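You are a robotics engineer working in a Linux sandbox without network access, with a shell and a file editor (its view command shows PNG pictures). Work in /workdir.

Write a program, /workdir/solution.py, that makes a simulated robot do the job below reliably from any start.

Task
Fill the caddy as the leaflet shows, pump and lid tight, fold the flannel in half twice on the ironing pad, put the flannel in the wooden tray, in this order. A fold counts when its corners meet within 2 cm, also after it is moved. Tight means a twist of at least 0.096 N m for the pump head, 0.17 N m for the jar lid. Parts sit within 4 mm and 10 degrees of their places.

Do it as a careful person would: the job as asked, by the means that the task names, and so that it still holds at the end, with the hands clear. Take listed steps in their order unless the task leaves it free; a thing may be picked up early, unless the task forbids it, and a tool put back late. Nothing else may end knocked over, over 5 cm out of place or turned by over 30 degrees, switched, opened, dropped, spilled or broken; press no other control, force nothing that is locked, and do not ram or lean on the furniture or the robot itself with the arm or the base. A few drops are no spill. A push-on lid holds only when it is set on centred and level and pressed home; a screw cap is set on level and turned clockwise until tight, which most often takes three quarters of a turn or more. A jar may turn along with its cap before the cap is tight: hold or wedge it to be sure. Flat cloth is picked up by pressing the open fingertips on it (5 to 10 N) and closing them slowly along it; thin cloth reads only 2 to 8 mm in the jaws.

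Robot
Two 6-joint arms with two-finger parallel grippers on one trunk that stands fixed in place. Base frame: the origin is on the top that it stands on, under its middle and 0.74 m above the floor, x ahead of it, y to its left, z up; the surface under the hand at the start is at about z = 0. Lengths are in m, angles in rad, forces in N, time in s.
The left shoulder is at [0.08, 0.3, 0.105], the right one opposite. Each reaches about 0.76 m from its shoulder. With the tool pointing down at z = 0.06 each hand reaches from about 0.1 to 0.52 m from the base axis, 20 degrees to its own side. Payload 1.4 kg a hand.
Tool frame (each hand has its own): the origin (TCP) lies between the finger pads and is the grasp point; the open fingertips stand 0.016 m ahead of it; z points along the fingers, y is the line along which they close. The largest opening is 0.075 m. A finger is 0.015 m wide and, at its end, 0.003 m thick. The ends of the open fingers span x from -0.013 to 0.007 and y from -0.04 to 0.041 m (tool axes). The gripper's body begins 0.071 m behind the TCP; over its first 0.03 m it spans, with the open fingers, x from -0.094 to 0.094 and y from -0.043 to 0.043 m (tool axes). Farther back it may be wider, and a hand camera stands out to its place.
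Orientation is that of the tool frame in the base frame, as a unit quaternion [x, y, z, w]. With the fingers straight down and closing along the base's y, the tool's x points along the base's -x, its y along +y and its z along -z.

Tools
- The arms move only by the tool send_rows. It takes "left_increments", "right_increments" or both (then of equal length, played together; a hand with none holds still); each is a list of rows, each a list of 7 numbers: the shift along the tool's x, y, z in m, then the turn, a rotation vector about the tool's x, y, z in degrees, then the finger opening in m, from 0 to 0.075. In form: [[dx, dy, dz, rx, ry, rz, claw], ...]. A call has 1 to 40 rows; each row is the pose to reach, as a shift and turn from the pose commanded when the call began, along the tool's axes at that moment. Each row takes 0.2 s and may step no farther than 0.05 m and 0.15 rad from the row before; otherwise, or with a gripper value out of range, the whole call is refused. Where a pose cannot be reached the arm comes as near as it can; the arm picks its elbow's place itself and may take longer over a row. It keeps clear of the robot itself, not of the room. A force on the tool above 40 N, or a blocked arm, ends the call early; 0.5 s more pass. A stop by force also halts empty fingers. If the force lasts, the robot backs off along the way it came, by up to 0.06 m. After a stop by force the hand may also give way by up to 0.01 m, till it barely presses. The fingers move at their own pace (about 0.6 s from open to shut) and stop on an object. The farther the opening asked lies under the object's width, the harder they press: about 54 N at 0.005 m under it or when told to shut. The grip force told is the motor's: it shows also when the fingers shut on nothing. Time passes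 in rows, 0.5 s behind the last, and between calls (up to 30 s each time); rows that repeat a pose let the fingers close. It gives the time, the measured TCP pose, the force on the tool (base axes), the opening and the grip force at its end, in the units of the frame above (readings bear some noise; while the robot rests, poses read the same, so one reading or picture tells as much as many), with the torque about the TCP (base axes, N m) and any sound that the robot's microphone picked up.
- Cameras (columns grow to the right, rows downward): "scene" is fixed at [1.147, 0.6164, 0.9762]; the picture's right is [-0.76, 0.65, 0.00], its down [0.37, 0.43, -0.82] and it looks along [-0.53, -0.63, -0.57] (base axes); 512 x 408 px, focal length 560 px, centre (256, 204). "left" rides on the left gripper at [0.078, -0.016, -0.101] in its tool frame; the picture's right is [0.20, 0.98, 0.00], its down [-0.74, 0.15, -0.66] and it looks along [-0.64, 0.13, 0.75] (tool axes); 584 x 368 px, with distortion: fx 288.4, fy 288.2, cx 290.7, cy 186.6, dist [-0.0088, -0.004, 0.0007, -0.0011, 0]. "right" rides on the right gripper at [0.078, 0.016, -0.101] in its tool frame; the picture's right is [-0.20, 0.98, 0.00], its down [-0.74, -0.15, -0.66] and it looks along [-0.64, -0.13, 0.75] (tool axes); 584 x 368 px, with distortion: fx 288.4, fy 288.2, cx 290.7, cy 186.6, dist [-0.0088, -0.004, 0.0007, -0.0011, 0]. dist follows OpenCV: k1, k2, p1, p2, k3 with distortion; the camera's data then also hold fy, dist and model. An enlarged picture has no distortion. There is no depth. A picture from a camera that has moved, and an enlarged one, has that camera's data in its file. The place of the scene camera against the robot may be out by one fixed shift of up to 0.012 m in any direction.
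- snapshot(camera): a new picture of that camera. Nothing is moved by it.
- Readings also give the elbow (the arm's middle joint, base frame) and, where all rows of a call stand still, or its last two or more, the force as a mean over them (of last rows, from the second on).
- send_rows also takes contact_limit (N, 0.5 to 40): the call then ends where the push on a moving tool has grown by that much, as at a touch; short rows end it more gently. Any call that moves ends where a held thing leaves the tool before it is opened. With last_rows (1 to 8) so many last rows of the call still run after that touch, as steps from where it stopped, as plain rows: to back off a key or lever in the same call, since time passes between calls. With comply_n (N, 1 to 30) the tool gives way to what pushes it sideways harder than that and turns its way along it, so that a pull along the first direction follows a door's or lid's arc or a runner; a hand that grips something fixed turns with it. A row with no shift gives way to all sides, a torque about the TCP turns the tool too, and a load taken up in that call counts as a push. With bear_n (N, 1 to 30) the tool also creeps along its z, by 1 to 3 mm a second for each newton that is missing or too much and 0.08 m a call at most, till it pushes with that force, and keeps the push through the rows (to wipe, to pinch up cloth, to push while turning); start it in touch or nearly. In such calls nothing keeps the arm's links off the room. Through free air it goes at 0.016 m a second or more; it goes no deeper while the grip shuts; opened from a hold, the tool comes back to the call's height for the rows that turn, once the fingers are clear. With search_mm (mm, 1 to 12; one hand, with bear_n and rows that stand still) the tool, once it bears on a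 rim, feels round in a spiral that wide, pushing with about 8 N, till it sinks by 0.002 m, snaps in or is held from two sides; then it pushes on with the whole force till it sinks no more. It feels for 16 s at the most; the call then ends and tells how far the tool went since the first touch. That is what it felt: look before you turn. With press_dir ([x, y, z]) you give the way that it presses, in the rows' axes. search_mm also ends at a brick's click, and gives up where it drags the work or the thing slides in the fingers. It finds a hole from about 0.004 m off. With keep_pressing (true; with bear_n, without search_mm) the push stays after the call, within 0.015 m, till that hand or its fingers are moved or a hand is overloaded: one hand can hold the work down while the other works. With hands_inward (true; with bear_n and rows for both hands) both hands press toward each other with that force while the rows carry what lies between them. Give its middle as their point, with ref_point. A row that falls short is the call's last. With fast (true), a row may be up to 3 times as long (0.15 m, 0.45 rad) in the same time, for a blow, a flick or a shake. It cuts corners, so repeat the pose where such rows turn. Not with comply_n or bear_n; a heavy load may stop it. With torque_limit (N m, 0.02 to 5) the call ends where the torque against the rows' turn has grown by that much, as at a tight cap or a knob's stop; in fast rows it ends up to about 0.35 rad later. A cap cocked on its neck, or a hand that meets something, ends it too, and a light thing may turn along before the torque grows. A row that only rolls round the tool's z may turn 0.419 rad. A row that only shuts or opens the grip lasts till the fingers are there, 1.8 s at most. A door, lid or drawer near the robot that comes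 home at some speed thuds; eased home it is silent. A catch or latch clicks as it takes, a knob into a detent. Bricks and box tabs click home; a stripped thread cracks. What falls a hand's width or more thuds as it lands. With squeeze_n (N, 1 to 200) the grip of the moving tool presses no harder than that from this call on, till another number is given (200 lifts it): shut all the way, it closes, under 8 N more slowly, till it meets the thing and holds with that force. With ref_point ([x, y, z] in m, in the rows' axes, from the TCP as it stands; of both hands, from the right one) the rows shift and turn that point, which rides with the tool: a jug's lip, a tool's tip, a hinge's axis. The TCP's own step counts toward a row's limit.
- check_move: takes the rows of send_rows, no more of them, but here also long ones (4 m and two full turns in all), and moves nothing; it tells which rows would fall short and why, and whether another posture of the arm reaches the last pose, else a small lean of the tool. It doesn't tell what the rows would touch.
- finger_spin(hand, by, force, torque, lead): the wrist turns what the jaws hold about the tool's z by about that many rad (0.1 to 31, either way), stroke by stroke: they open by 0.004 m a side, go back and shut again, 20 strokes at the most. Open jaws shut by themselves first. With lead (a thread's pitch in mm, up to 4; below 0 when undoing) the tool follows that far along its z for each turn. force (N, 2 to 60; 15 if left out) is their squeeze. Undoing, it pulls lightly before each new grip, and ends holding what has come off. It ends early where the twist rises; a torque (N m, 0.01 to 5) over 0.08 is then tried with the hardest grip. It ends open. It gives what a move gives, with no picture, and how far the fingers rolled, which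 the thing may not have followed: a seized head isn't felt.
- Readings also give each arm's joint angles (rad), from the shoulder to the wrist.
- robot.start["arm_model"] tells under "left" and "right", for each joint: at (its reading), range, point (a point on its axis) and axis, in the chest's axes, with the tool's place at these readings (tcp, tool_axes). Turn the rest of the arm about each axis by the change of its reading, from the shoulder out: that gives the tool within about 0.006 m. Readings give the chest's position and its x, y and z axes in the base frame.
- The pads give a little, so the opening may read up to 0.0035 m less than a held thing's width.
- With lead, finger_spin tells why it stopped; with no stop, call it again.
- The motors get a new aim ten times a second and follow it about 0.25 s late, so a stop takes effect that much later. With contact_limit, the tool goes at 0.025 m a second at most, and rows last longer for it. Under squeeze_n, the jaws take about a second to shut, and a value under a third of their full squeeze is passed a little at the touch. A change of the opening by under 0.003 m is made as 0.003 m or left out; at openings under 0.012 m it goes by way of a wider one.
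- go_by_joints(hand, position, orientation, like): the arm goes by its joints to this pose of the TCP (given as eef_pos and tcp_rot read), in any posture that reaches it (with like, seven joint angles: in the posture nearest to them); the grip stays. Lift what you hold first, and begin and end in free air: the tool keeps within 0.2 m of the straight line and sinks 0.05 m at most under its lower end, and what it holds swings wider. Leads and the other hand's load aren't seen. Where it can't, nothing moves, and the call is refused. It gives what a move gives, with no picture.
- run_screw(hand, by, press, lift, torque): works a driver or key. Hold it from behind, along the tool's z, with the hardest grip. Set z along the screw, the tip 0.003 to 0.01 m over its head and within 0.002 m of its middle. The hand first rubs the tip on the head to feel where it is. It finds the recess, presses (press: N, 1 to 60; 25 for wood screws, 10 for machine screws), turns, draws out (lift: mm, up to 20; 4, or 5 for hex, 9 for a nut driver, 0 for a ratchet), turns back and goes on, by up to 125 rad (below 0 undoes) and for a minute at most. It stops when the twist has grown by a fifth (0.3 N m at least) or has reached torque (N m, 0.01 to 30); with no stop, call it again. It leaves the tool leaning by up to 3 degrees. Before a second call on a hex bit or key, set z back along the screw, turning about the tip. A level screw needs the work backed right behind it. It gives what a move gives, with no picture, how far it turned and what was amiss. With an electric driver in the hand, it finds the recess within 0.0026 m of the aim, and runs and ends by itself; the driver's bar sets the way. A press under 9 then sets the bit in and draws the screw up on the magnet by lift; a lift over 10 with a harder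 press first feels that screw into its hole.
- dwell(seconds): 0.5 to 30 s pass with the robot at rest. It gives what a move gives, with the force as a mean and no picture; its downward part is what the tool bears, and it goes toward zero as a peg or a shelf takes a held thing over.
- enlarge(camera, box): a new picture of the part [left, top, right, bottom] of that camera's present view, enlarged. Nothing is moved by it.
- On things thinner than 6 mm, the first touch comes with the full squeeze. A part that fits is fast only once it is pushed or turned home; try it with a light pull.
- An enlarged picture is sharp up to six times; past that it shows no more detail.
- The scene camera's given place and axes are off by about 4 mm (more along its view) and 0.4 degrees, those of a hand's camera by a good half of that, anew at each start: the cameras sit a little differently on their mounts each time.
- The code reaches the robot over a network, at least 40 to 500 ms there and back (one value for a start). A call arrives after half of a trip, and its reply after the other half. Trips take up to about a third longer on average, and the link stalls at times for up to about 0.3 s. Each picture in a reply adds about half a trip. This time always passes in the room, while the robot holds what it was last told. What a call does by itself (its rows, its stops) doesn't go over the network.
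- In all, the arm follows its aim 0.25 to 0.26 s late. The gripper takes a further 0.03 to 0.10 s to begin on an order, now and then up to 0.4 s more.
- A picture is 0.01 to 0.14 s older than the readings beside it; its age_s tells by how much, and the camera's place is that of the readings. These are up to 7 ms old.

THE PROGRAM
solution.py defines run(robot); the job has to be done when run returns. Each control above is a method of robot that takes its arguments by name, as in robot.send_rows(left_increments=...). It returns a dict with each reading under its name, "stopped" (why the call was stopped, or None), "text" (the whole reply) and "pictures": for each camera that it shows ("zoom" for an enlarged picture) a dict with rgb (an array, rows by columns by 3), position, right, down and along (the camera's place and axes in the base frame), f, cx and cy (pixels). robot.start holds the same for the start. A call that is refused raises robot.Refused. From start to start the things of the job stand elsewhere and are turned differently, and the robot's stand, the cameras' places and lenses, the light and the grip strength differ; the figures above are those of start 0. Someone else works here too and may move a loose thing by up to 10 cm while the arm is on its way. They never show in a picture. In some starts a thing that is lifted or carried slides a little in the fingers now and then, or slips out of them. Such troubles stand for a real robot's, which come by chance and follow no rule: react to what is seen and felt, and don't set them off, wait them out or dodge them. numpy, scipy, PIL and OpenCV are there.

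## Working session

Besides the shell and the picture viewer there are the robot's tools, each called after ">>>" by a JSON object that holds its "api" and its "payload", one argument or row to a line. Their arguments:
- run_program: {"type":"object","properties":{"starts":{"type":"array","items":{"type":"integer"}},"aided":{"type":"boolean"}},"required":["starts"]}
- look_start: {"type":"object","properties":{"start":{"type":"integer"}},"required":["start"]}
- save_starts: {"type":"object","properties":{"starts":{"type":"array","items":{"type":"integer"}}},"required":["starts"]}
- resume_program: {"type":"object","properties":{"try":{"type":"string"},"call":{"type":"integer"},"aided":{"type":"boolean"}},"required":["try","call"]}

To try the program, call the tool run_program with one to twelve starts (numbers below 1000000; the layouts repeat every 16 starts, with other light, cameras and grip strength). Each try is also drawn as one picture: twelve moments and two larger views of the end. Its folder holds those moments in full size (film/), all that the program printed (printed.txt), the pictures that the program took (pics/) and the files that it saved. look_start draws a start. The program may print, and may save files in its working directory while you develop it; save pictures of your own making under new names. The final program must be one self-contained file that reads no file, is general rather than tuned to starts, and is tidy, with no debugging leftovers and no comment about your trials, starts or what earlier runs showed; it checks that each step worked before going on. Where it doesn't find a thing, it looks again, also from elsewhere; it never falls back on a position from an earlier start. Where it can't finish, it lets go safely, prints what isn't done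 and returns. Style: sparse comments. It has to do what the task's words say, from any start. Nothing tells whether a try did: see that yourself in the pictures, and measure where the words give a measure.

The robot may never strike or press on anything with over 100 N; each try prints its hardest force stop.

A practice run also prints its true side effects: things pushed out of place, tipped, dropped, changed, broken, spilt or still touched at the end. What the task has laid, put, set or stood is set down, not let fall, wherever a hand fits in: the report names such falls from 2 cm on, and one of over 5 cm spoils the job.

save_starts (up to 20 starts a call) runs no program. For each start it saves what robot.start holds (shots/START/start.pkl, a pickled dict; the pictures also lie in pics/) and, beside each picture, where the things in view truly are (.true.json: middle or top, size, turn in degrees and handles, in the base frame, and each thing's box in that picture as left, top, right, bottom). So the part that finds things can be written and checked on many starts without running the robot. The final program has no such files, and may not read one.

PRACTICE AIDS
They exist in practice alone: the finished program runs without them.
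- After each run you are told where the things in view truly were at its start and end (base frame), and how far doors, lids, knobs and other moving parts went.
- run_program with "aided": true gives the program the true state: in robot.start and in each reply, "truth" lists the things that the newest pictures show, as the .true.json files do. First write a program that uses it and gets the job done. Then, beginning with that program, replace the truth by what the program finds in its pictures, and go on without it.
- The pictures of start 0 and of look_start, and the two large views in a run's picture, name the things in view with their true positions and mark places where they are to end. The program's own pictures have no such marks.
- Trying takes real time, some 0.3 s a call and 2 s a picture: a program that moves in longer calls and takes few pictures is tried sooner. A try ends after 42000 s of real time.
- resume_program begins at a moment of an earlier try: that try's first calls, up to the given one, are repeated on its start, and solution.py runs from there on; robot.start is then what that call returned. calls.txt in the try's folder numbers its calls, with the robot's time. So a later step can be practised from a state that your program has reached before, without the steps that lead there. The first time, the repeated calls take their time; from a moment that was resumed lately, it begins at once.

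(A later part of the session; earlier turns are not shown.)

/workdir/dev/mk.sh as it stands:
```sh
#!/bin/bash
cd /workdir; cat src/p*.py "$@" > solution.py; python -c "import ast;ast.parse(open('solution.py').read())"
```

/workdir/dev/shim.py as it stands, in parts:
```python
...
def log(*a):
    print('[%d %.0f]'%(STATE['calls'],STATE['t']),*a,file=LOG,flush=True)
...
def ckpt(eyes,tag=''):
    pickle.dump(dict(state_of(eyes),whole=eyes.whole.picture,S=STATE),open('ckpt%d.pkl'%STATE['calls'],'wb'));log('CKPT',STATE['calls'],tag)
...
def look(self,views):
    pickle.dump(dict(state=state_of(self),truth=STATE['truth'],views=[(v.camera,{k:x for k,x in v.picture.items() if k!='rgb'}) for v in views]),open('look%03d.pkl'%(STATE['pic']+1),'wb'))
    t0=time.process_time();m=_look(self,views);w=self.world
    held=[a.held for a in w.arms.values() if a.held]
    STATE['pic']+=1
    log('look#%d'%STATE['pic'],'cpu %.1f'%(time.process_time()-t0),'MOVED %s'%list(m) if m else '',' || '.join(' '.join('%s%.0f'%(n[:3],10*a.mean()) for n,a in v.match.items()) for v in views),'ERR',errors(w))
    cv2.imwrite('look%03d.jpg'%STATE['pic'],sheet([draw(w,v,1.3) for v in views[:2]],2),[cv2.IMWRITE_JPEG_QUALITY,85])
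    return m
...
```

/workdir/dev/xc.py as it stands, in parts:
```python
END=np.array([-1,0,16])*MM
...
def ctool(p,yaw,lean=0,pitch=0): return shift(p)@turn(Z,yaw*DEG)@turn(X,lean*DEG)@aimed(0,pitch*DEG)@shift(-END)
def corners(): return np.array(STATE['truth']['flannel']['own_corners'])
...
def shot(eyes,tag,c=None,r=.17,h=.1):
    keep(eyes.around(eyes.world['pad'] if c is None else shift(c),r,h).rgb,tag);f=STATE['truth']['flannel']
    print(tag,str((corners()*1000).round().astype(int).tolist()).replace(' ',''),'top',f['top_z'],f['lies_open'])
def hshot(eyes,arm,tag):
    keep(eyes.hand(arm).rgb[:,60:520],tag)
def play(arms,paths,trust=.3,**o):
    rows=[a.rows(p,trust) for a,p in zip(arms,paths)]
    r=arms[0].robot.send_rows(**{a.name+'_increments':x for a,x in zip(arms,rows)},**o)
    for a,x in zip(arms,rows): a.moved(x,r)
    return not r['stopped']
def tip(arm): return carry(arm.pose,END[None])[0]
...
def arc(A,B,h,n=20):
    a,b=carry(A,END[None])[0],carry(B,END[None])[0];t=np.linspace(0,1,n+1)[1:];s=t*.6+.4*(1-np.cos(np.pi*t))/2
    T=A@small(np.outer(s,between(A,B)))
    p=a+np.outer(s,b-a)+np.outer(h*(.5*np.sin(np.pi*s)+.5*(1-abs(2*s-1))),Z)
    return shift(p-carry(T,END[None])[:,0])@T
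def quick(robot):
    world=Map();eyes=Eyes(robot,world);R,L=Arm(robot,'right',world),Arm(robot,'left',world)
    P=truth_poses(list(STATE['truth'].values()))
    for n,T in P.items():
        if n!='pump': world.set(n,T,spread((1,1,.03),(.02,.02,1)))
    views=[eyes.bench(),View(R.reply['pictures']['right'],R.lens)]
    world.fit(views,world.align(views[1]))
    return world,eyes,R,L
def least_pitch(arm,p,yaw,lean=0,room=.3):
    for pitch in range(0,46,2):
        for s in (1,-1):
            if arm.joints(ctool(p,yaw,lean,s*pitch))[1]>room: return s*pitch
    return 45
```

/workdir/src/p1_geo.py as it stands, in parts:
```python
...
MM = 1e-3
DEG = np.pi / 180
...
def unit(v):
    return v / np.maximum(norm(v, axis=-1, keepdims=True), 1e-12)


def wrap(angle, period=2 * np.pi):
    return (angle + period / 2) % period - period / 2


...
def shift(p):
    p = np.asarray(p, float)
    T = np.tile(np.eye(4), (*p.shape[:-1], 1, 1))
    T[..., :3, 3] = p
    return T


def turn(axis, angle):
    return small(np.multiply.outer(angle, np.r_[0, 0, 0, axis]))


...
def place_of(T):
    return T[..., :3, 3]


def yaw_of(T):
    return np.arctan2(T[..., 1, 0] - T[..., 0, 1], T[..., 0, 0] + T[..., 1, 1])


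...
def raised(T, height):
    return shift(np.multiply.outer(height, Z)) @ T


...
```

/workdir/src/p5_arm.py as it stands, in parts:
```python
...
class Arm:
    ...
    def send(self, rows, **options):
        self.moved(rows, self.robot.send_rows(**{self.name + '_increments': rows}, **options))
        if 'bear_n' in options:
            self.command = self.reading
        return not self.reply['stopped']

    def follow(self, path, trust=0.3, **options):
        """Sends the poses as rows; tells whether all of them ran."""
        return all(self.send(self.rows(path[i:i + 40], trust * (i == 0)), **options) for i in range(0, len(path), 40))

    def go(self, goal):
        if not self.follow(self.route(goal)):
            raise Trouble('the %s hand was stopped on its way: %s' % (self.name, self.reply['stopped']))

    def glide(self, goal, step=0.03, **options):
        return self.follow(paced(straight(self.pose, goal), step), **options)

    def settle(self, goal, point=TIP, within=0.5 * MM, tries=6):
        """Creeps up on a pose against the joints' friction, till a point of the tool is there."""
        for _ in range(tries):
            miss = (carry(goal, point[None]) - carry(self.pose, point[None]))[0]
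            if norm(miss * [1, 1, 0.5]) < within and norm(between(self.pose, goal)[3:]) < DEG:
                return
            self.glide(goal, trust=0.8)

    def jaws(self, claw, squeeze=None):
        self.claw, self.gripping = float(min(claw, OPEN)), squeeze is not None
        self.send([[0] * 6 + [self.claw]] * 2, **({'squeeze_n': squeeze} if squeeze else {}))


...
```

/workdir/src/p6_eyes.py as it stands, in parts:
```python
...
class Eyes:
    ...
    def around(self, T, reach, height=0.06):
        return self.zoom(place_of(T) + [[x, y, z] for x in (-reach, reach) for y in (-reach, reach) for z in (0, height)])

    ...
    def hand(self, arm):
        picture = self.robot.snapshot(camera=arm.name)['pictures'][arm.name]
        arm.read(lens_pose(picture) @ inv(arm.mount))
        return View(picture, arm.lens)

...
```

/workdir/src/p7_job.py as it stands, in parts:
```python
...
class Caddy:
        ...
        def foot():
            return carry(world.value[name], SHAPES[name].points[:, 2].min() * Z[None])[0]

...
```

View /workdir/dev/v.png

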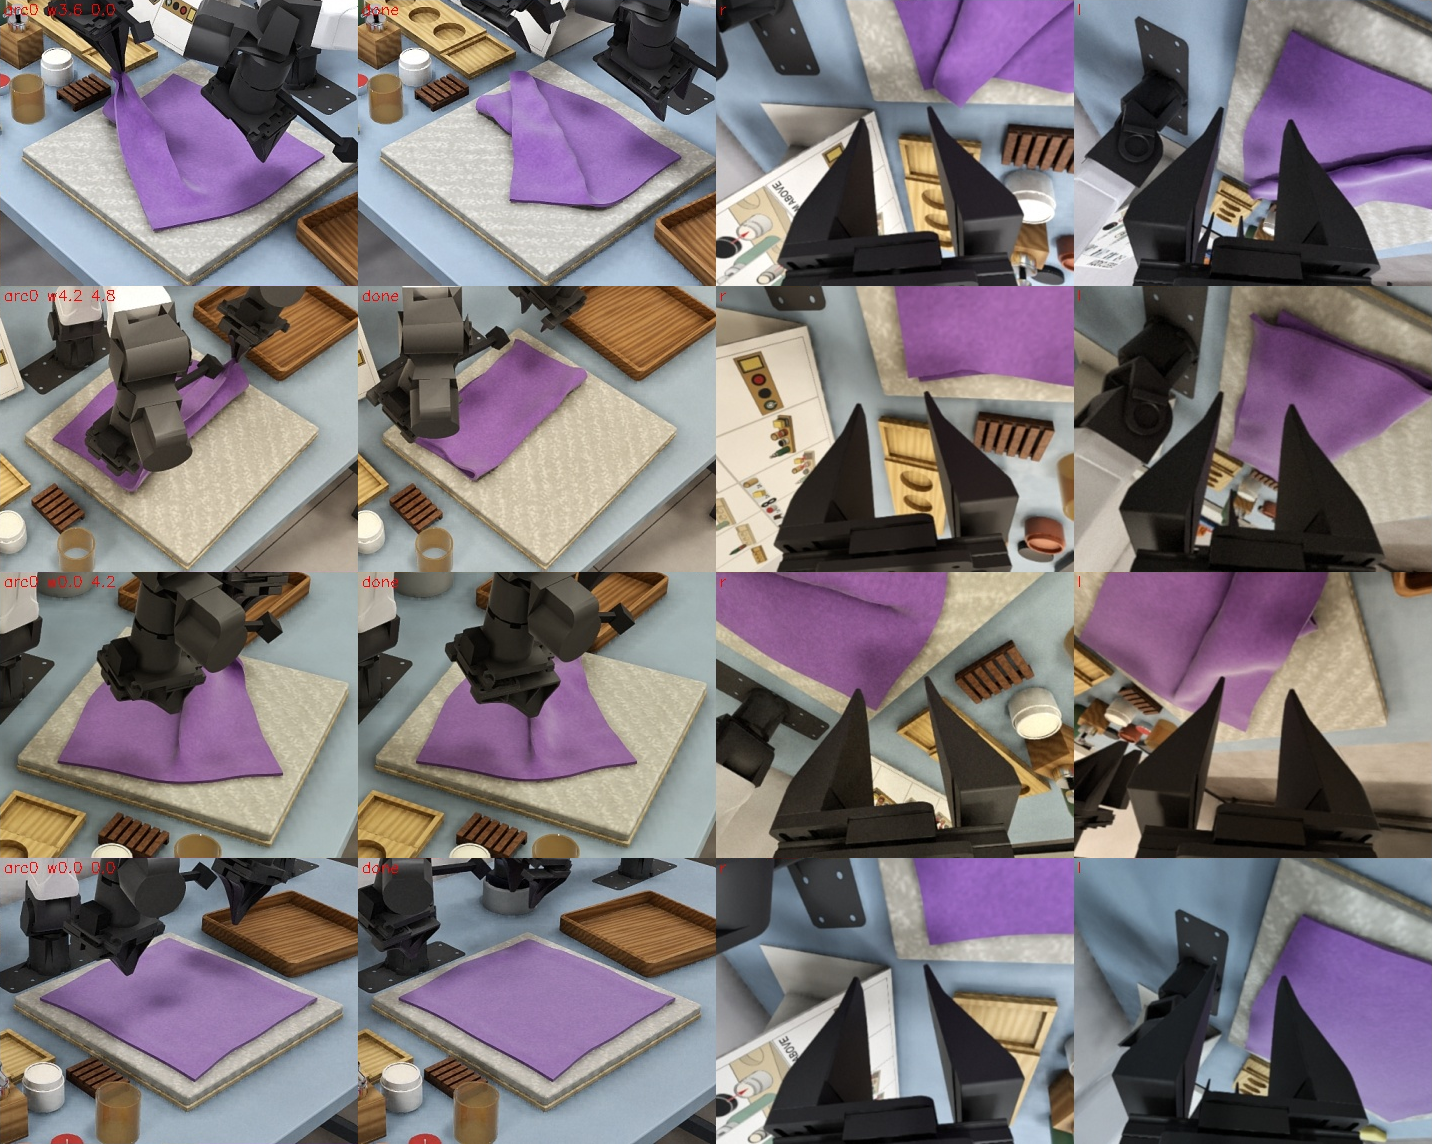

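```bash
cd /workdir && cat >> dev/xc.py <<'E'
def pinch2(eyes,arm,edge,inward,w,out,force=7,lean=0,stay=0):
    "edge point, inward direction"
    yaw=wrap(np.arctan2(inward[1],inward[0])-np.pi/2-arm.q[0]*0-np.arctan2(edge[1]-arm.foot[1],edge[0]-arm.foot[0]),np.pi)+np.arctan2(edge[1]-arm.foot[1],edge[0]-arm.foot[0])
    if abs(inward[0])>.8: yaw=wrap(yaw+np.pi/2,np.pi)-np.pi/2
    s=np.sign(turn(Z,yaw)[:3,1]@inward);yaw/=DEG
    for k in range(4):
        p=edge+inward*(w/2-out)
        T=ctool(p,yaw,s*lean,least_pitch(arm,p,yaw,s*lean))
        arm.claw=w;arm.gripping=False
        if not k: arm.go(raised(T,.04));eyes.look([eyes.hand(arm),eyes.around(eyes.world['pad'],.19)])
        arm.glide(raised(T,.008),8*MM);arm.settle(raised(T,.008),END,MM,1)
        pd=lambda:(-arm.command[2,:3]).tolist()
        arm.send([[0]*6+[w]]*8,bear_n=force,press_dir=pd(),squeeze_n=40)
        a=tip(arm);arm.claw=0;arm.gripping=True
        d=(arm.command[:3,:3].T@inward*stay*w/2).tolist()
        for j in range(5):
            if arm.send([[x*min(i/3,1)*(j==0) for x in d]+[0]*4 for i in range(1,5)],bear_n=force,press_dir=pd()): break
        print(arm.name,'z %.0f'%(a[2]*1000),((tip(arm)-a)*1000).round(),'w %.1f'%(arm.width*1000))
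        if arm.width>1.5*MM: return yaw,s
        arm.jaws(w);arm.glide(raised(arm.pose,.02))
    return yaw,s
def drop(eyes,arms,d,tag):
    for a in arms: a.claw=.04;a.gripping=False
    play(arms,[[a.pose]*3 for a in arms])
    play(arms,[[shift(k*(.012*Z+.003*d))@a.pose for k in range(1,6)] for a in arms])
E
cat > dev/x3.py <<'E'
def experiment(robot):
    world,eyes,R,L=quick(robot)
    c=corners();c[:,2]=.026
    V={324:0,297:1,319:2,293:3,310:4,309:5}[int(round(STATE['truth']['flannel']['centre'][0]*1000))]
    u=unit(c[0]-c[3]);v=unit(c[1]-c[0]);stay=V%2
    yr,sr=pinch2(eyes,R,c[0]+.015*v,-u,.06,.005,stay=stay,lean=2);yl,sl=pinch2(eyes,L,c[1]-.015*v,-u,.06,.005,stay=stay,lean=2);shot(eyes,'pinched V%d'%V)
    c=corners();c[:,2]=.036
    held=[.282-(tip(R)-c[3])@u,.282-(tip(L)-c[2])@u];side=[(tip(R)-c[0])@v,(tip(L)-c[1])@v];print('held',np.round(held,3),np.round(side,3))
    p=[c[3]+held[0]*u+.015*v,c[2]+held[1]*u-.015*v]
    B=[ctool(q,y,20*s,least_pitch(a,q,y,20*s)) for a,q,y,s in zip((R,L),p,(yr,yl),(sr,sl))]
    slack=np.outer(np.sin(np.linspace(0,np.pi,21)[1:])*.008,v)
    home=L.pose
    play((R,L),[shift(s*slack)@arc(a.pose,e,.1) for a,e,s in zip((R,L),B,(1,-1))])
    print('tips',tip(R),tip(L),R.width,L.width)
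    drop(eyes,(R,L),-u,'');L.go(ctool([.25,.3,.12],0));shot(eyes,'fold1');ckpt(eyes)
    c=corners();c[:,2]=.031;u=unit(np.cross(c[2]-c[3],Z));v=np.cross(Z,u)
    if V//2==1: a,b,d=(c[0]+c[3])/2,(c[1]+c[2])/2,v
    else: a,b,d=(c[1]+c[2])/2,(c[0]+c[3])/2,-v
    off=(.07,.07,.055)[V//2]
    y,s=pinch2(eyes,R,a+off*u,d,.07,.005,force=9,lean=4,stay=stay);shot(eyes,'pinch2')
    c=corners();c[:,2]=.044;b=(c[1]+c[2])/2 if V//2==1 else (c[0]+c[3])/2
    held=.282-(b-tip(R))@d;print('held',held);q=b+off*u-held*d
    path=arc(R.pose,ctool(q,y,20*s,0),.085)
    R.follow(path[:10]);shot(eyes,'apex');R.follow(path[10:]);print(tip(R),R.width)
    drop(eyes,(R,),d,'');shot(eyes,'fold2');hshot(eyes,R,'r');ckpt(eyes)
    mid=np.array(STATE['truth']['flannel']['centre']);log(STATE['truth']['flannel']);mid[2]=.04
    y,s=pinch2(eyes,R,mid+.073*v,-v,.075,.005,force=10,lean=7,stay=stay);shot(eyes,'pinch3')
    R.glide(shift([0,.03,.09])@R.pose,.015);shot(eyes,'up')
    tray=place_of(world['tray']);bear=np.arctan2(tray[1]+.3,tray[0]-.06);t=yaw_of(world['tray']);t=bear+wrap(t-bear,np.pi/2);f=turn(Z,t)[:3,0]
    y2=y+wrap(t-np.arctan2(v[1],v[0]))/DEG
    A=ctool(tray-.06*f+.14*Z,y2,-25*s);B=ctool(tray+.025*f+.035*Z,y2,-25*s)
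    R.glide(A,.015);R.glide(B,.01);drop(eyes,(R,),f,'');shot(eyes,'tray',tray,.12,.03)
E
dev/mk.sh dev/devutil.py dev/shim.py dev/xc.py dev/x3.py
```

```text
(no output)
```

>>> {"api": "run_program", "payload": {
  "starts": [0,1,2,3,4,5],
  "aided": true
}}

```text
start 0: the program ran to its end; ended at 116 s after 50 calls; force stops 0; side effects: none; picture: runs/015_start0/film.png
truly, at the start (base frame, m): dispenser bottle middle [0.331, -0.718, 0.049], turned 115.0 degrees; hand cream jar middle [0.336, -0.536, 0.021], turned 95.0 degrees; tealight holder middle [0.423, -0.653, 0.017], turned 89.0 degrees; red tealight middle [0.422, -0.572, 0.008], turned 62.0 degrees; amber glass shade middle [0.423, -0.491, 0.028], turned 89.0 degrees; soap dish middle [0.496, -0.669, 0.008], turned -173.0 degrees; slatted soap rest middle [0.335, -0.472, 0.008], turned 90.0 degrees; honey soap middle [0.495, -0.511, 0.011], turned 171.0 degrees; pump head middle [0.351, -0.62, 0.051], turned 95.0 degrees; jar lid middle [0.415, -0.771, 0.007], turned 91.0 degrees; flannel middle [0.324, -0.249, 0.025], its own corners [[0.48, -0.384, 0.026], [0.459, -0.103, 0.027], [0.176, -0.119, 0.025], [0.197, -0.4, 0.025]], 100% lying open; ironing pad top [0.325, -0.25, 0.022], turned 92.0 degrees; wooden tray top [0.231, 0.061, 0.005], turned 82.0 degrees; bamboo caddy middle [0.23, -0.615, 0.009], turned 90.0 degrees; caddy leaflet middle [0.059, -0.654, 0.133], turned 90.0 degrees; pump block middle [0.344, -0.621, 0.027], turned 95.0 degrees
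truly, at the end (base frame, m): dispenser bottle middle [0.331, -0.718, 0.049], turned 115.0 degrees; hand cream jar middle [0.336, -0.536, 0.021], turned 95.0 degrees; tealight holder middle [0.423, -0.653, 0.017], turned 89.0 degrees; red tealight middle [0.422, -0.572, 0.008], turned 62.0 degrees; amber glass shade middle [0.423, -0.491, 0.028], turned 89.0 degrees; soap dish middle [0.496, -0.669, 0.008], turned -173.0 degrees; slatted soap rest middle [0.335, -0.472, 0.008], turned 90.0 degrees; honey soap middle [0.495, -0.511, 0.011], turned 171.0 degrees; pump head middle [0.351, -0.62, 0.051], turned 95.0 degrees; jar lid middle [0.415, -0.771, 0.007], turned 91.0 degrees; flannel middle [0.239, 0.09, 0.022], its own corners [[0.174, 0.069, 0.008], [0.147, 0.064, 0.011], [0.133, 0.064, 0.014], [0.169, 0.088, 0.008]], 29% lying open; ironing pad top [0.325, -0.25, 0.022], turned 92.0 degrees; wooden tray top [0.231, 0.061, 0.005], turned 82.0 degrees; wooden tray middle [0.231, 0.061, 0.015], turned 82.0 degrees; ironing pad middle [0.325, -0.25, 0.011], turned 92.0 degrees
right z 26 [-11.   2.   0.] w 5.4
left z 24 [-2. -8.  1.] w 4.3
pinched V0 [[444,-379,33],[434,-125,35],[203,-120,25],[216,-400,25]] top 0.047 0.93
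held [0.053 0.052] [ 0.01  -0.003]
tips [ 0.2936 -0.3777  0.0316] [ 0.2769 -0.1319  0.0313] 0.0054 0.0047
fold1 [[274,-386,68],[271,-123,55],[201,-121,25],[217,-400,25]] top 0.068 0.55
right z 29 [ 1.  5. -2.] w 7.9
pinch2 [[233,-372,31],[241,-106,30],[205,-108,25],[218,-388,25]] top 0.055 0.52
held 0.0503763183105182
apex [[233,-373,31],[258,-177,99],[264,-172,51],[218,-388,25]] top 0.13 0.37
[ 0.2941 -0.324   0.049 ] 0.0076
fold2 [[234,-374,31],[198,-375,36],[175,-351,27],[218,-388,25]] top 0.057 0.32
right z 28 [  1. -17.   2.] w 15.8
pinch3 [[235,-373,31],[200,-374,37],[176,-352,31],[218,-387,25]] top 0.072 0.24
up [[231,-292,32],[201,-292,37],[180,-270,58],[215,-299,25]] top 0.145 0.16
tray [[174,69,8],[147,64,11],[133,64,14],[169,88,8]] top 0.055 0.29

start 1: the program ran to its end; ended at 91 s after 51 calls; force stops 0; side effects: none; picture: runs/015_start1/film.png
truly, at the start (base frame, m): dispenser bottle middle [0.283, -0.778, 0.049], turned 113.0 degrees; hand cream jar middle [0.275, -0.604, 0.021], turned 82.0 degrees; tealight holder middle [0.37, -0.695, 0.017], turned 90.0 degrees; red tealight middle [0.434, -0.636, 0.008], turned 73.0 degrees; amber glass shade middle [0.367, -0.556, 0.028], turned 75.0 degrees; soap dish middle [0.455, -0.785, 0.008], turned 179.0 degrees; slatted soap rest middle [0.285, -0.522, 0.008], turned 90.0 degrees; honey soap middle [0.448, -0.557, 0.011], turned -158.0 degrees; pump head middle [0.301, -0.697, 0.051], turned 98.0 degrees; jar lid middle [0.382, -0.774, 0.007], turned 91.0 degrees; flannel middle [0.297, -0.3, 0.025], its own corners [[0.462, -0.425, 0.026], [0.424, -0.146, 0.027], [0.142, -0.18, 0.025], [0.181, -0.459, 0.025]], 100% lying open; ironing pad top [0.299, -0.301, 0.022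], turned 95.0 degrees; wooden tray top [0.23, 0.028, 0.005], turned 89.0 degrees; bamboo caddy middle [0.18, -0.665, 0.009], turned 90.0 degrees; caddy leaflet middle [-0.06, -0.607, 0.133], turned 81.0 degrees; pump block middle [0.295, -0.698, 0.027], turned 98.0 degrees
truly, at the end (base frame, m): dispenser bottle middle [0.283, -0.778, 0.049], turned 113.0 degrees; hand cream jar middle [0.275, -0.604, 0.021], turned 82.0 degrees; tealight holder middle [0.37, -0.695, 0.017], turned 90.0 degrees; red tealight middle [0.434, -0.636, 0.008], turned 73.0 degrees; amber glass shade middle [0.367, -0.556, 0.028], turned 75.0 degrees; soap dish middle [0.455, -0.785, 0.008], turned 179.0 degrees; slatted soap rest middle [0.285, -0.522, 0.008], turned 90.0 degrees; honey soap middle [0.448, -0.557, 0.011], turned -158.0 degrees; pump head middle [0.301, -0.697, 0.051], turned 98.0 degrees; jar lid middle [0.382, -0.774, 0.007], turned 91.0 degrees; flannel middle [0.235, 0.061, 0.02], its own corners [[0.161, 0.033, 0.013], [0.169, -0.028, 0.008], [0.157, 0.001, 0.018], [0.17, 0.039, 0.008]], 30% lying open; ironing pad top [0.299, -0.301, 0.022], turned 95.0 degrees; wooden tray top [0.23, 0.028, 0.005], turned 89.0 degrees; wooden tray middle [0.23, 0.028, 0.015], turned 89.0 degrees; ironing pad middle [0.299, -0.301, 0.011], turned 95.0 degrees
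right z 25 [-20.  -2.   1.] w 17.5
left z 29 [-23. -10.   1.] w 5.7
pinched V1 [[415,-424,36],[381,-169,25],[148,-180,25],[188,-458,25]] top 0.041 0.94
held [0.051 0.05 ] [ 0.009 -0.005]
tips [ 0.2341 -0.4333  0.0365] [ 0.2064 -0.1885  0.0367] 0.0049 0.0049
fold1 [[186,-456,31],[148,-189,40],[147,-181,25],[189,-459,25]] top 0.041 0.53
right z 29 [  2. -18.  -1.] w 28.6
pinch2 [[186,-455,31],[170,-192,50],[156,-201,29],[189,-458,25]] top 0.058 0.48
held 0.055991208803033043
apex [[184,-451,30],[185,-277,118],[179,-288,99],[188,-458,25]] top 0.14 0.31
[ 0.2512 -0.3901  0.0502] 0.0078
fold2 [[182,-451,30],[203,-485,25],[185,-399,70],[189,-458,25]] top 0.079 0.29
right z 30 [  3. -25.   3.] w 27.2
pinch3 [[182,-451,30],[203,-483,19],[188,-462,42],[189,-458,25]] top 0.069 0.23
up [[176,-384,37],[197,-426,25],[182,-405,45],[187,-386,25]] top 0.142 0.16
tray [[161,33,13],[169,-28,8],[157,1,18],[170,39,8]] top 0.061 0.3

start 2: the program ran to its end; ended at 108 s after 51 calls; force stops 0; side effects: none; picture: runs/015_start2/film.png
truly, at the start (base frame, m): dispenser bottle middle [0.325, -0.729, 0.049], turned 102.0 degrees; hand cream jar middle [0.349, -0.558, 0.021], turned 85.0 degrees; tealight holder middle [0.42, -0.645, 0.017], turned 90.0 degrees; red tealight middle [0.42, -0.585, 0.008], turned 90.0 degrees; amber glass shade middle [0.433, -0.519, 0.028], turned 72.0 degrees; soap dish middle [0.504, -0.678, 0.008], turned 171.0 degrees; slatted soap rest middle [0.344, -0.487, 0.008], turned 85.0 degrees; honey soap middle [0.51, -0.549, 0.011], turned -178.0 degrees; pump head middle [0.345, -0.637, 0.051], turned 105.0 degrees; jar lid middle [0.416, -0.758, 0.007], turned 69.0 degrees; flannel middle [0.319, -0.263, 0.025], its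 own corners [[0.473, -0.4, 0.026], [0.458, -0.119, 0.027], [0.174, -0.13, 0.025], [0.19, -0.411, 0.025]], 100% lying open; ironing pad top [0.321, -0.264, 0.022], turned 91.0 degrees; wooden tray top [0.23, 0.053, 0.005], turned 79.0 degrees; bamboo caddy middle [0.23, -0.615, 0.009], turned 90.0 degrees; pump block middle [0.339, -0.638, 0.027], turned 105.0 degrees; caddy leaflet middle [-0.012, -0.643, 0.133], turned 91.0 degrees
truly, at the end (base frame, m): dispenser bottle middle [0.325, -0.729, 0.049], turned 102.0 degrees; hand cream jar middle [0.349, -0.558, 0.021], turned 85.0 degrees; tealight holder middle [0.42, -0.645, 0.017], turned 90.0 degrees; red tealight middle [0.42, -0.585, 0.008], turned 90.0 degrees; amber glass shade middle [0.433, -0.519, 0.028], turned 72.0 degrees; soap dish middle [0.504, -0.678, 0.008], turned 171.0 degrees; slatted soap rest middle [0.344, -0.487, 0.008], turned 85.0 degrees; honey soap middle [0.51, -0.549, 0.011], turned -178.0 degrees; pump head middle [0.345, -0.637, 0.051], turned 105.0 degrees; jar lid middle [0.416, -0.758, 0.007], turned 69.0 degrees; flannel middle [0.239, 0.077, 0.018], its own corners [[0.209, 0.158, 0.03], [0.194, 0.158, 0.022], [0.182, 0.163, 0.018], [0.165, 0.127, 0.011]], 31% lying open; ironing pad top [0.321, -0.264, 0.022], turned 91.0 degrees; wooden tray top [0.23, 0.053, 0.005], turned 79.0 degrees; wooden tray middle [0.23, 0.053, 0.015], turned 79.0 degrees; ironing pad middle [0.321, -0.264, 0.011], turned 91.0 degrees
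right z 26 [-7.  3. -0.] w 4.4
left z 25 [-0. -6. -1.] w 3.7
pinched V2 [[444,-398,26],[440,-126,25],[198,-128,25],[204,-408,25]] top 0.041 0.95
held [0.044 0.048] [ 0.015 -0.015]
tips [ 0.2701 -0.3891  0.0308] [ 0.2678 -0.1426  0.0353] 0.0041 0.0037
fold1 [[232,-399,31],[203,-138,32],[197,-128,25],[203,-408,25]] top 0.042 0.56
right z 27 [-0. 11.  2.] w 10.9
pinch2 [[246,-391,35],[209,-148,32],[197,-129,25],[220,-404,25]] top 0.058 0.53
held 0.05874199653680581
apex [[236,-314,105],[210,-150,32],[197,-129,25],[215,-332,92]] top 0.127 0.38
[ 0.2772 -0.1974  0.0497] 0.008
fold2 [[225,-131,39],[209,-150,31],[197,-129,25],[195,-160,32]] top 0.066 0.31
right z 30 [ -2. -23.   4.] w 11.9
pinch3 [[225,-175,86],[213,-162,60],[221,-140,29],[195,-181,66]] top 0.086 0.23
up [[228,-140,159],[216,-125,134],[221,-101,104],[194,-154,136]] top 0.159 0.17
tray [[209,158,30],[194,158,22],[182,163,18],[165,127,11]] top 0.05 0.31

start 3: the program ran to its end; ended at 85 s after 49 calls; force stops 0; side effects: none; picture: runs/015_start3/film.png
truly, at the start (base frame, m): dispenser bottle middle [0.351, -0.719, 0.049], turned 86.0 degrees; hand cream jar middle [0.326, -0.539, 0.021], turned 94.0 degrees; tealight holder middle [0.42, -0.645, 0.017], turned 90.0 degrees; red tealight middle [0.42, -0.585, 0.008], turned 90.0 degrees; amber glass shade middle [0.429, -0.517, 0.028], turned 86.0 degrees; soap dish middle [0.497, -0.669, 0.008], turned 178.0 degrees; slatted soap rest middle [0.345, -0.467, 0.008], turned 88.0 degrees; honey soap middle [0.505, -0.552, 0.011], turned 168.0 degrees; pump head middle [0.342, -0.618, 0.051], turned 81.0 degrees; jar lid middle [0.448, -0.753, 0.007], turned 89.0 degrees; flannel middle [0.293, -0.262, 0.025], its own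 corners [[0.444, -0.402, 0.026], [0.434, -0.121, 0.027], [0.15, -0.127, 0.025], [0.16, -0.408, 0.025]], 100% lying open; ironing pad top [0.294, -0.263, 0.022], turned 90.0 degrees; wooden tray top [0.255, 0.064, 0.005], turned 81.0 degrees; bamboo caddy middle [0.23, -0.615, 0.009], turned 90.0 degrees; pump block middle [0.336, -0.617, 0.027], turned 81.0 degrees; caddy leaflet middle [-0.015, -0.64, 0.133], turned 81.0 degrees
truly, at the end (base frame, m): dispenser bottle middle [0.351, -0.719, 0.049], turned 86.0 degrees; hand cream jar middle [0.326, -0.539, 0.021], turned 94.0 degrees; tealight holder middle [0.42, -0.645, 0.017], turned 90.0 degrees; red tealight middle [0.42, -0.585, 0.008], turned 90.0 degrees; amber glass shade middle [0.429, -0.517, 0.028], turned 86.0 degrees; soap dish middle [0.497, -0.669, 0.008], turned 178.0 degrees; slatted soap rest middle [0.345, -0.467, 0.008], turned 88.0 degrees; honey soap middle [0.505, -0.552, 0.011], turned 168.0 degrees; pump head middle [0.342, -0.618, 0.051], turned 81.0 degrees; jar lid middle [0.448, -0.753, 0.007], turned 89.0 degrees; flannel middle [0.265, 0.066, 0.023], its own corners [[0.297, 0.154, 0.017], [0.357, 0.073, 0.02], [0.228, 0.137, 0.009], [0.281, -0.04, 0.008]], 36% lying open; ironing pad top [0.294, -0.263, 0.022], turned 90.0 degrees; wooden tray top [0.255, 0.064, 0.005], turned 81.0 degrees; wooden tray middle [0.255, 0.064, 0.015], turned 81.0 degrees; ironing pad middle [0.294, -0.263, 0.011], turned 90.0 degrees
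right z 25 [-17.   1.   2.] w 9.3
left z 28 [-22.  -5.   1.] w 5.0
pinched V3 [[403,-401,32],[404,-140,24],[162,-129,25],[179,-408,25]] top 0.048 0.93
held [0.059 0.057] [ 0.014 -0.002]
tips [ 0.3184 -0.3814  0.1157] [ 0.2949 -0.1367  0.1022] 0.0043 0.0037
fold1 [[331,-402,52],[321,-129,42],[162,-129,25],[179,-408,25]] top 0.052 0.65
right z 28 [-1. 26.  2.] w 27.6
pinch2 [[342,-342,78],[321,-129,42],[162,-129,25],[186,-408,25]] top 0.078 0.6
held 0.061297181293569036
apex [[340,-271,152],[322,-127,39],[160,-131,25],[274,-347,25]] top 0.154 0.45
[ 0.3173 -0.1896  0.0525] 0.009
fold2 [[291,-97,46],[321,-123,38],[160,-131,25],[294,-310,25]] top 0.078 0.4
right z 36 [  2. -24.  -1.] w 23.9
pinch3 [[265,-152,41],[311,-134,57],[202,-138,25],[294,-304,26]] top 0.082 0.31
up [[290,-125,91],[328,-114,83],[244,-112,72],[325,-246,25]] top 0.155 0.23
tray [[297,154,17],[357,73,20],[228,137,9],[281,-40,8]] top 0.072 0.36

start 4: the program ran to its end; ended at 109 s after 51 calls; force stops 0; side effects: none; picture: runs/015_start4/film.png
truly, at the start (base frame, m): dispenser bottle middle [0.33, -0.739, 0.049], turned 98.0 degrees; hand cream jar middle [0.321, -0.55, 0.021], turned 84.0 degrees; tealight holder middle [0.414, -0.646, 0.017], turned 94.0 degrees; red tealight middle [0.411, -0.562, 0.008], turned 96.0 degrees; amber glass shade middle [0.42, -0.48, 0.028], turned 79.0 degrees; soap dish middle [0.501, -0.695, 0.008], turned 161.0 degrees; slatted soap rest middle [0.335, -0.472, 0.008], turned 90.0 degrees; honey soap middle [0.505, -0.492, 0.011], turned -162.0 degrees; pump head middle [0.339, -0.631, 0.051], turned 87.0 degrees; jar lid middle [0.413, -0.769, 0.007], turned 82.0 degrees; flannel middle [0.31, -0.254, 0.025], its own corners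 [[0.457, -0.399, 0.026], [0.455, -0.118, 0.027], [0.172, -0.114, 0.025], [0.173, -0.396, 0.025]], 100% lying open; ironing pad top [0.311, -0.255, 0.022], turned 88.0 degrees; wooden tray top [0.363, 0.072, 0.005], turned 78.0 degrees; bamboo caddy middle [0.23, -0.615, 0.009], turned 90.0 degrees; caddy leaflet middle [0.022, -0.671, 0.133], turned 99.0 degrees; pump block middle [0.333, -0.63, 0.027], turned 87.0 degrees
truly, at the end (base frame, m): dispenser bottle middle [0.33, -0.739, 0.049], turned 98.0 degrees; hand cream jar middle [0.321, -0.55, 0.021], turned 84.0 degrees; tealight holder middle [0.414, -0.646, 0.017], turned 94.0 degrees; red tealight middle [0.411, -0.562, 0.008], turned 96.0 degrees; amber glass shade middle [0.42, -0.48, 0.028], turned 79.0 degrees; soap dish middle [0.501, -0.695, 0.008], turned 161.0 degrees; slatted soap rest middle [0.335, -0.472, 0.008], turned 90.0 degrees; honey soap middle [0.505, -0.492, 0.011], turned -162.0 degrees; pump head middle [0.339, -0.631, 0.051], turned 87.0 degrees; jar lid middle [0.413, -0.769, 0.007], turned 82.0 degrees; flannel middle [0.374, 0.102, 0.021], its own corners [[0.311, 0.086, 0.014], [0.31, 0.048, 0.008], [0.272, 0.06, 0.008], [0.293, 0.082, 0.008]], 30% lying open; ironing pad top [0.311, -0.255, 0.022], turned 88.0 degrees; wooden tray top [0.363, 0.072, 0.005], turned 78.0 degrees; wooden tray middle [0.363, 0.072, 0.015], turned 78.0 degrees; ironing pad middle [0.311, -0.255, 0.011], turned 88.0 degrees
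right z 26 [-15.   1.   4.] w 5.4
left z 30 [-4. -7.  1.] w 5.1
pinched V4 [[418,-397,32],[428,-135,34],[196,-116,25],[193,-397,25]] top 0.049 0.92
held [0.058 0.05 ] [ 0.014 -0.006]
tips [ 0.2889 -0.3779  0.0355] [ 0.2807 -0.1393  0.0378] 0.0054 0.0051
fold1 [[229,-388,31],[224,-136,33],[194,-118,25],[192,-397,25]] top 0.047 0.59
right z 29 [-1. -1. -1.] w 8.1
pinch2 [[229,-378,31],[225,-144,38],[205,-114,25],[190,-387,25]] top 0.052 0.54
held 0.0571401914768746
apex [[229,-378,31],[230,-220,111],[208,-198,82],[190,-387,25]] top 0.126 0.38
[ 0.2652 -0.3241  0.0494] 0.0075
fold2 [[229,-379,31],[234,-396,39],[195,-380,32],[190,-387,25]] top 0.067 0.31
right z 28 [ -1. -19.   2.] w 18.6
pinch3 [[229,-375,31],[234,-390,45],[198,-378,35],[191,-386,25]] top 0.072 0.25
up [[232,-297,32],[242,-311,25],[206,-291,33],[197,-304,25]] top 0.145 0.16
tray [[311,86,14],[310,48,8],[272,60,8],[293,82,8]] top 0.048 0.3

start 5: the program ran to its end; ended at 99 s after 51 calls; force stops 0; side effects: none; picture: runs/015_start5/film.png
truly, at the start (base frame, m): dispenser bottle middle [0.344, -0.704, 0.049], turned 110.0 degrees; hand cream jar middle [0.33, -0.542, 0.021], turned 86.0 degrees; tealight holder middle [0.422, -0.648, 0.017], turned 89.0 degrees; red tealight middle [0.437, -0.567, 0.008], turned 52.0 degrees; amber glass shade middle [0.429, -0.47, 0.028], turned 73.0 degrees; soap dish middle [0.502, -0.695, 0.008], turned -170.0 degrees; slatted soap rest middle [0.338, -0.457, 0.008], turned 84.0 degrees; honey soap middle [0.513, -0.497, 0.011], turned 167.0 degrees; pump head middle [0.348, -0.619, 0.051], turned 93.0 degrees; jar lid middle [0.423, -0.746, 0.007], turned 97.0 degrees; flannel middle [0.309, -0.246, 0.025], its own corners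 [[0.465, -0.381, 0.026], [0.446, -0.101, 0.027], [0.162, -0.115, 0.025], [0.181, -0.396, 0.025]], 100% lying open; ironing pad top [0.31, -0.247, 0.022], turned 91.0 degrees; wooden tray top [0.295, 0.084, 0.005], turned 77.0 degrees; bamboo caddy middle [0.23, -0.615, 0.009], turned 90.0 degrees; pump block middle [0.342, -0.619, 0.027], turned 93.0 degrees; caddy leaflet middle [0.002, -0.656, 0.133], turned 100.0 degrees
truly, at the end (base frame, m): dispenser bottle middle [0.344, -0.704, 0.049], turned 110.0 degrees; hand cream jar middle [0.33, -0.542, 0.021], turned 86.0 degrees; tealight holder middle [0.422, -0.648, 0.017], turned 89.0 degrees; red tealight middle [0.437, -0.567, 0.008], turned 52.0 degrees; amber glass shade middle [0.429, -0.47, 0.028], turned 73.0 degrees; soap dish middle [0.502, -0.695, 0.008], turned -170.0 degrees; slatted soap rest middle [0.338, -0.457, 0.008], turned 84.0 degrees; honey soap middle [0.513, -0.497, 0.011], turned 167.0 degrees; pump head middle [0.348, -0.619, 0.051], turned 93.0 degrees; jar lid middle [0.423, -0.746, 0.007], turned 97.0 degrees; flannel middle [0.299, 0.111, 0.019], its own corners [[0.217, 0.067, 0.008], [0.218, 0.06, 0.012], [0.215, 0.084, 0.03], [0.239, 0.095, 0.007]], 28% lying open; ironing pad top [0.31, -0.247, 0.022], turned 91.0 degrees; wooden tray top [0.295, 0.084, 0.005], turned 77.0 degrees; wooden tray middle [0.295, 0.084, 0.015], turned 77.0 degrees; ironing pad middle [0.31, -0.247, 0.011], turned 91.0 degrees
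right z 25 [-20.  -1.   2.] w 11.2
left z 26 [-19.  -6.   1.] w 17.4
pinched V5 [[420,-376,32],[407,-128,24],[172,-115,25],[191,-396,25]] top 0.042 0.93
held [0.053 0.052] [0.008 0.006]
tips [ 0.2421 -0.3752  0.0367] [ 0.2252 -0.1311  0.0345] 0.0053 0.0047
fold1 [[186,-396,29],[176,-129,43],[171,-115,25],[191,-396,25]] top 0.043 0.53
right z 28 [  3. -25.   0.] w 16.1
pinch2 [[184,-393,29],[189,-146,49],[186,-136,27],[190,-393,25]] top 0.057 0.47
held 0.06571625959513108
apex [[184,-394,29],[192,-222,121],[182,-229,97],[190,-394,25]] top 0.139 0.31
[ 0.2399 -0.3221  0.0469] 0.0077
fold2 [[183,-393,30],[192,-398,34],[185,-377,44],[190,-394,25]] top 0.063 0.28
right z 29 [  2. -27.   3.] w 31.0
pinch3 [[182,-396,30],[191,-401,34],[184,-380,44],[189,-396,25]] top 0.073 0.21
up [[179,-332,29],[190,-340,31],[182,-331,60],[186,-331,25]] top 0.147 0.14
tray [[217,67,8],[218,60,12],[215,84,30],[239,95,7]] top 0.04 0.28
```

```bash
cd /workdir; grep -E "stopped" runs/015*/log.txt | cut -c1-50,130-300; cat > dev/grid.py <<'E'
import cv2,numpy as np,sys,glob
rows=[];sc=float(sys.argv[2])
for d in sorted(glob.glob('/workdir/runs/%s_*'%sys.argv[1]),key=lambda s:int(s.split('start')[1])):
    im=cv2.imread(d+'/shots.jpg');im=np.pad(im,((0,2000),(0,0),(0,0)));c=lambda k:im[k//4*286:k//4*286+286,k%4*358:k%4*358+358]
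    rows.append(np.hstack([c(int(k)) for k in sys.argv[3:]]))
cv2.imwrite('dev/v.png',cv2.resize(np.vstack(rows),None,fx=sc,fy=sc,interpolation=cv2.INTER_AREA))
E
python dev/grid.py 015 0.7 1 3 4 5 7 8
```

```text
(no output)
```

View /workdir/dev/v.png

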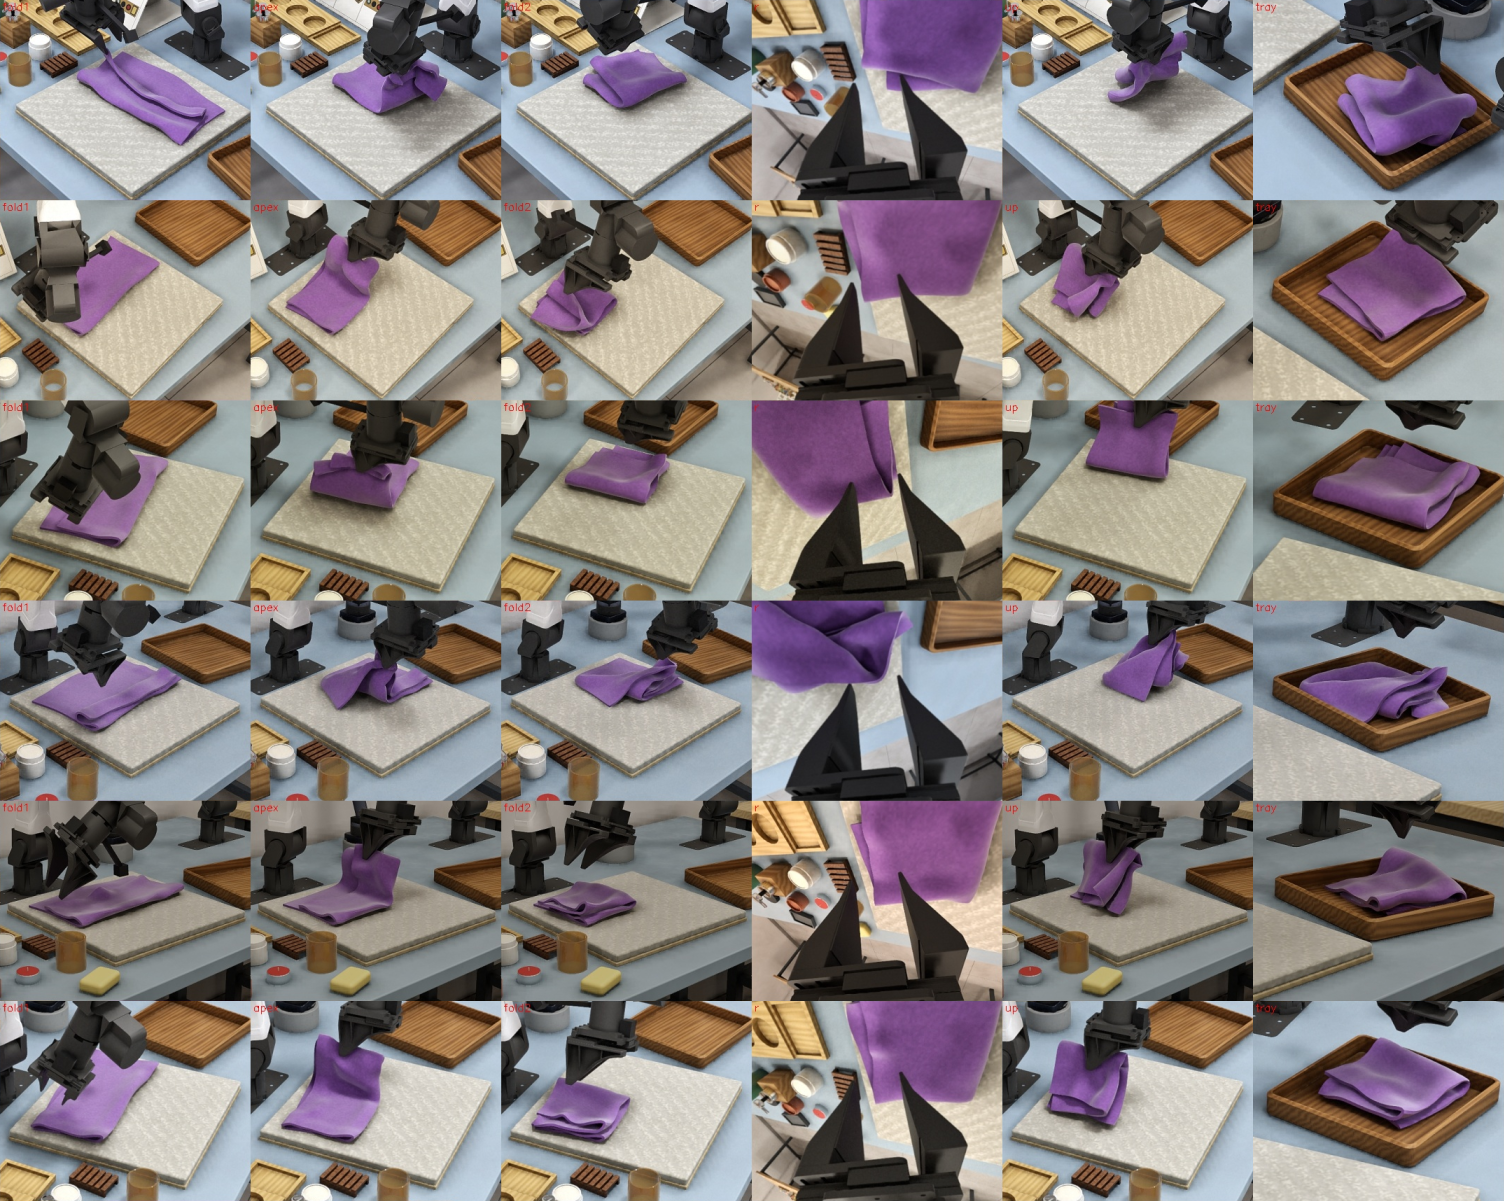

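```bash
cd /workdir && grep -hE "send_rows 20 " runs/015*/log.txt | sed -E 's/F\[[^]]*\] M\[[^]]*\]//g' | cut -c1-420; grep -h "bear_n" runs/015_start5/log.txt | cut -c1-12,75-250
```

```text
[16 41]    send_rows 20 {} l p[ 278.2 -127.1   56.5]  w4.7 g35 r p[ 294.3 -380.7   43. ]  w5.4 g34  
[46 103]    send_rows 20 {} r p[216.3  -3.  161. ]  w12.2 g28  
[17 35]    send_rows 20 {} l p[ 207.3 -183.8   56.2]  w4.9 g51 r p[ 231.5 -443.3   46.4]  w4.9 g53  
[22 48]    send_rows 20 {} r p[ 219.9 -192.1   86.6]  w69.9 g0  
[17 42]    send_rows 20 {} l p[ 265.  -134.5   57.8]  w3.7 g50 r p[ 278.4 -394.5   43.6]  w4.1 g49  
[20 51]    send_rows 20 {} l p[242.  299.1 138.4]  w39.7 g0  
[15 33]    send_rows 20 {} l p[ 300.3 -128.9  117.4]  w3.7 g35 r p[ 323.6 -379.6  129.9]  w4.3 g29  right hand out of reach, approached as far as the arm can: row 10 (row 10: joint 4 at its end (1 is at the shoulder); short by 0.004 m and 0.017 rad)
[18 40]    send_rows 20 {} l p[247.2 298.3 134.5]  w39.7 g0  
[17 44]    send_rows 20 {} l p[ 281.5 -135.9   53.6]  w5.1 g36 r p[ 290.7 -367.7   43.5]  w5.4 g36  
[17 37]    send_rows 20 {} l p[ 223.5 -136.7   60.7]  w4.7 g48 r p[ 246.2 -375.1   48.6]  w5.3 g42  
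[7 16]    seze_n': 40} r p[ 439.6 -370.    39. ] F[ 2.8 -1.9  7.7] M[-0.06  0.28  0.01] w60.1 g0  
[8 18]    se18.5 -371.1   40.2] F[-3.   1.8  5.3] M[ 0.02  0.02 -0.05] w11.2 g2  
[14 30]    seeze_n': 40} l p[ 417.9 -118.5   52.4] F[ 5.6 -3.3  6.3] M[ 0.1   0.15 -0.05] w60.1 g0  
[15 32]    s 398.3 -124.8   53.8] F[ 6.8 -4.1  4.6] M[ 0.02  0.05 -0.09] w17.4 g0  
[27 58]    seze_n': 40} r p[ 230.7 -145.3   42.7] F[0.9 0.9 9.3] M[ 0.18 -0.03 -0.03] w70.4 g0  
[28 60]    s233.8 -171.7   42.6] F[ 2.6  3.5 10.5] M[-0.04  0.03  0.04] w16.1 g12  
[42 80]    sueeze_n': 40} r p[ 242.6 -280.3   43.5] F[-0.4  1.4  7.8] M[-0.3  -0.01  0.01] w74.7 g0  
[43 81]    s[ 244.4 -309.    46.4] F[ 0.   4.4 14. ] M[-0.18  0.   -0.04] w31.0 g0  
```

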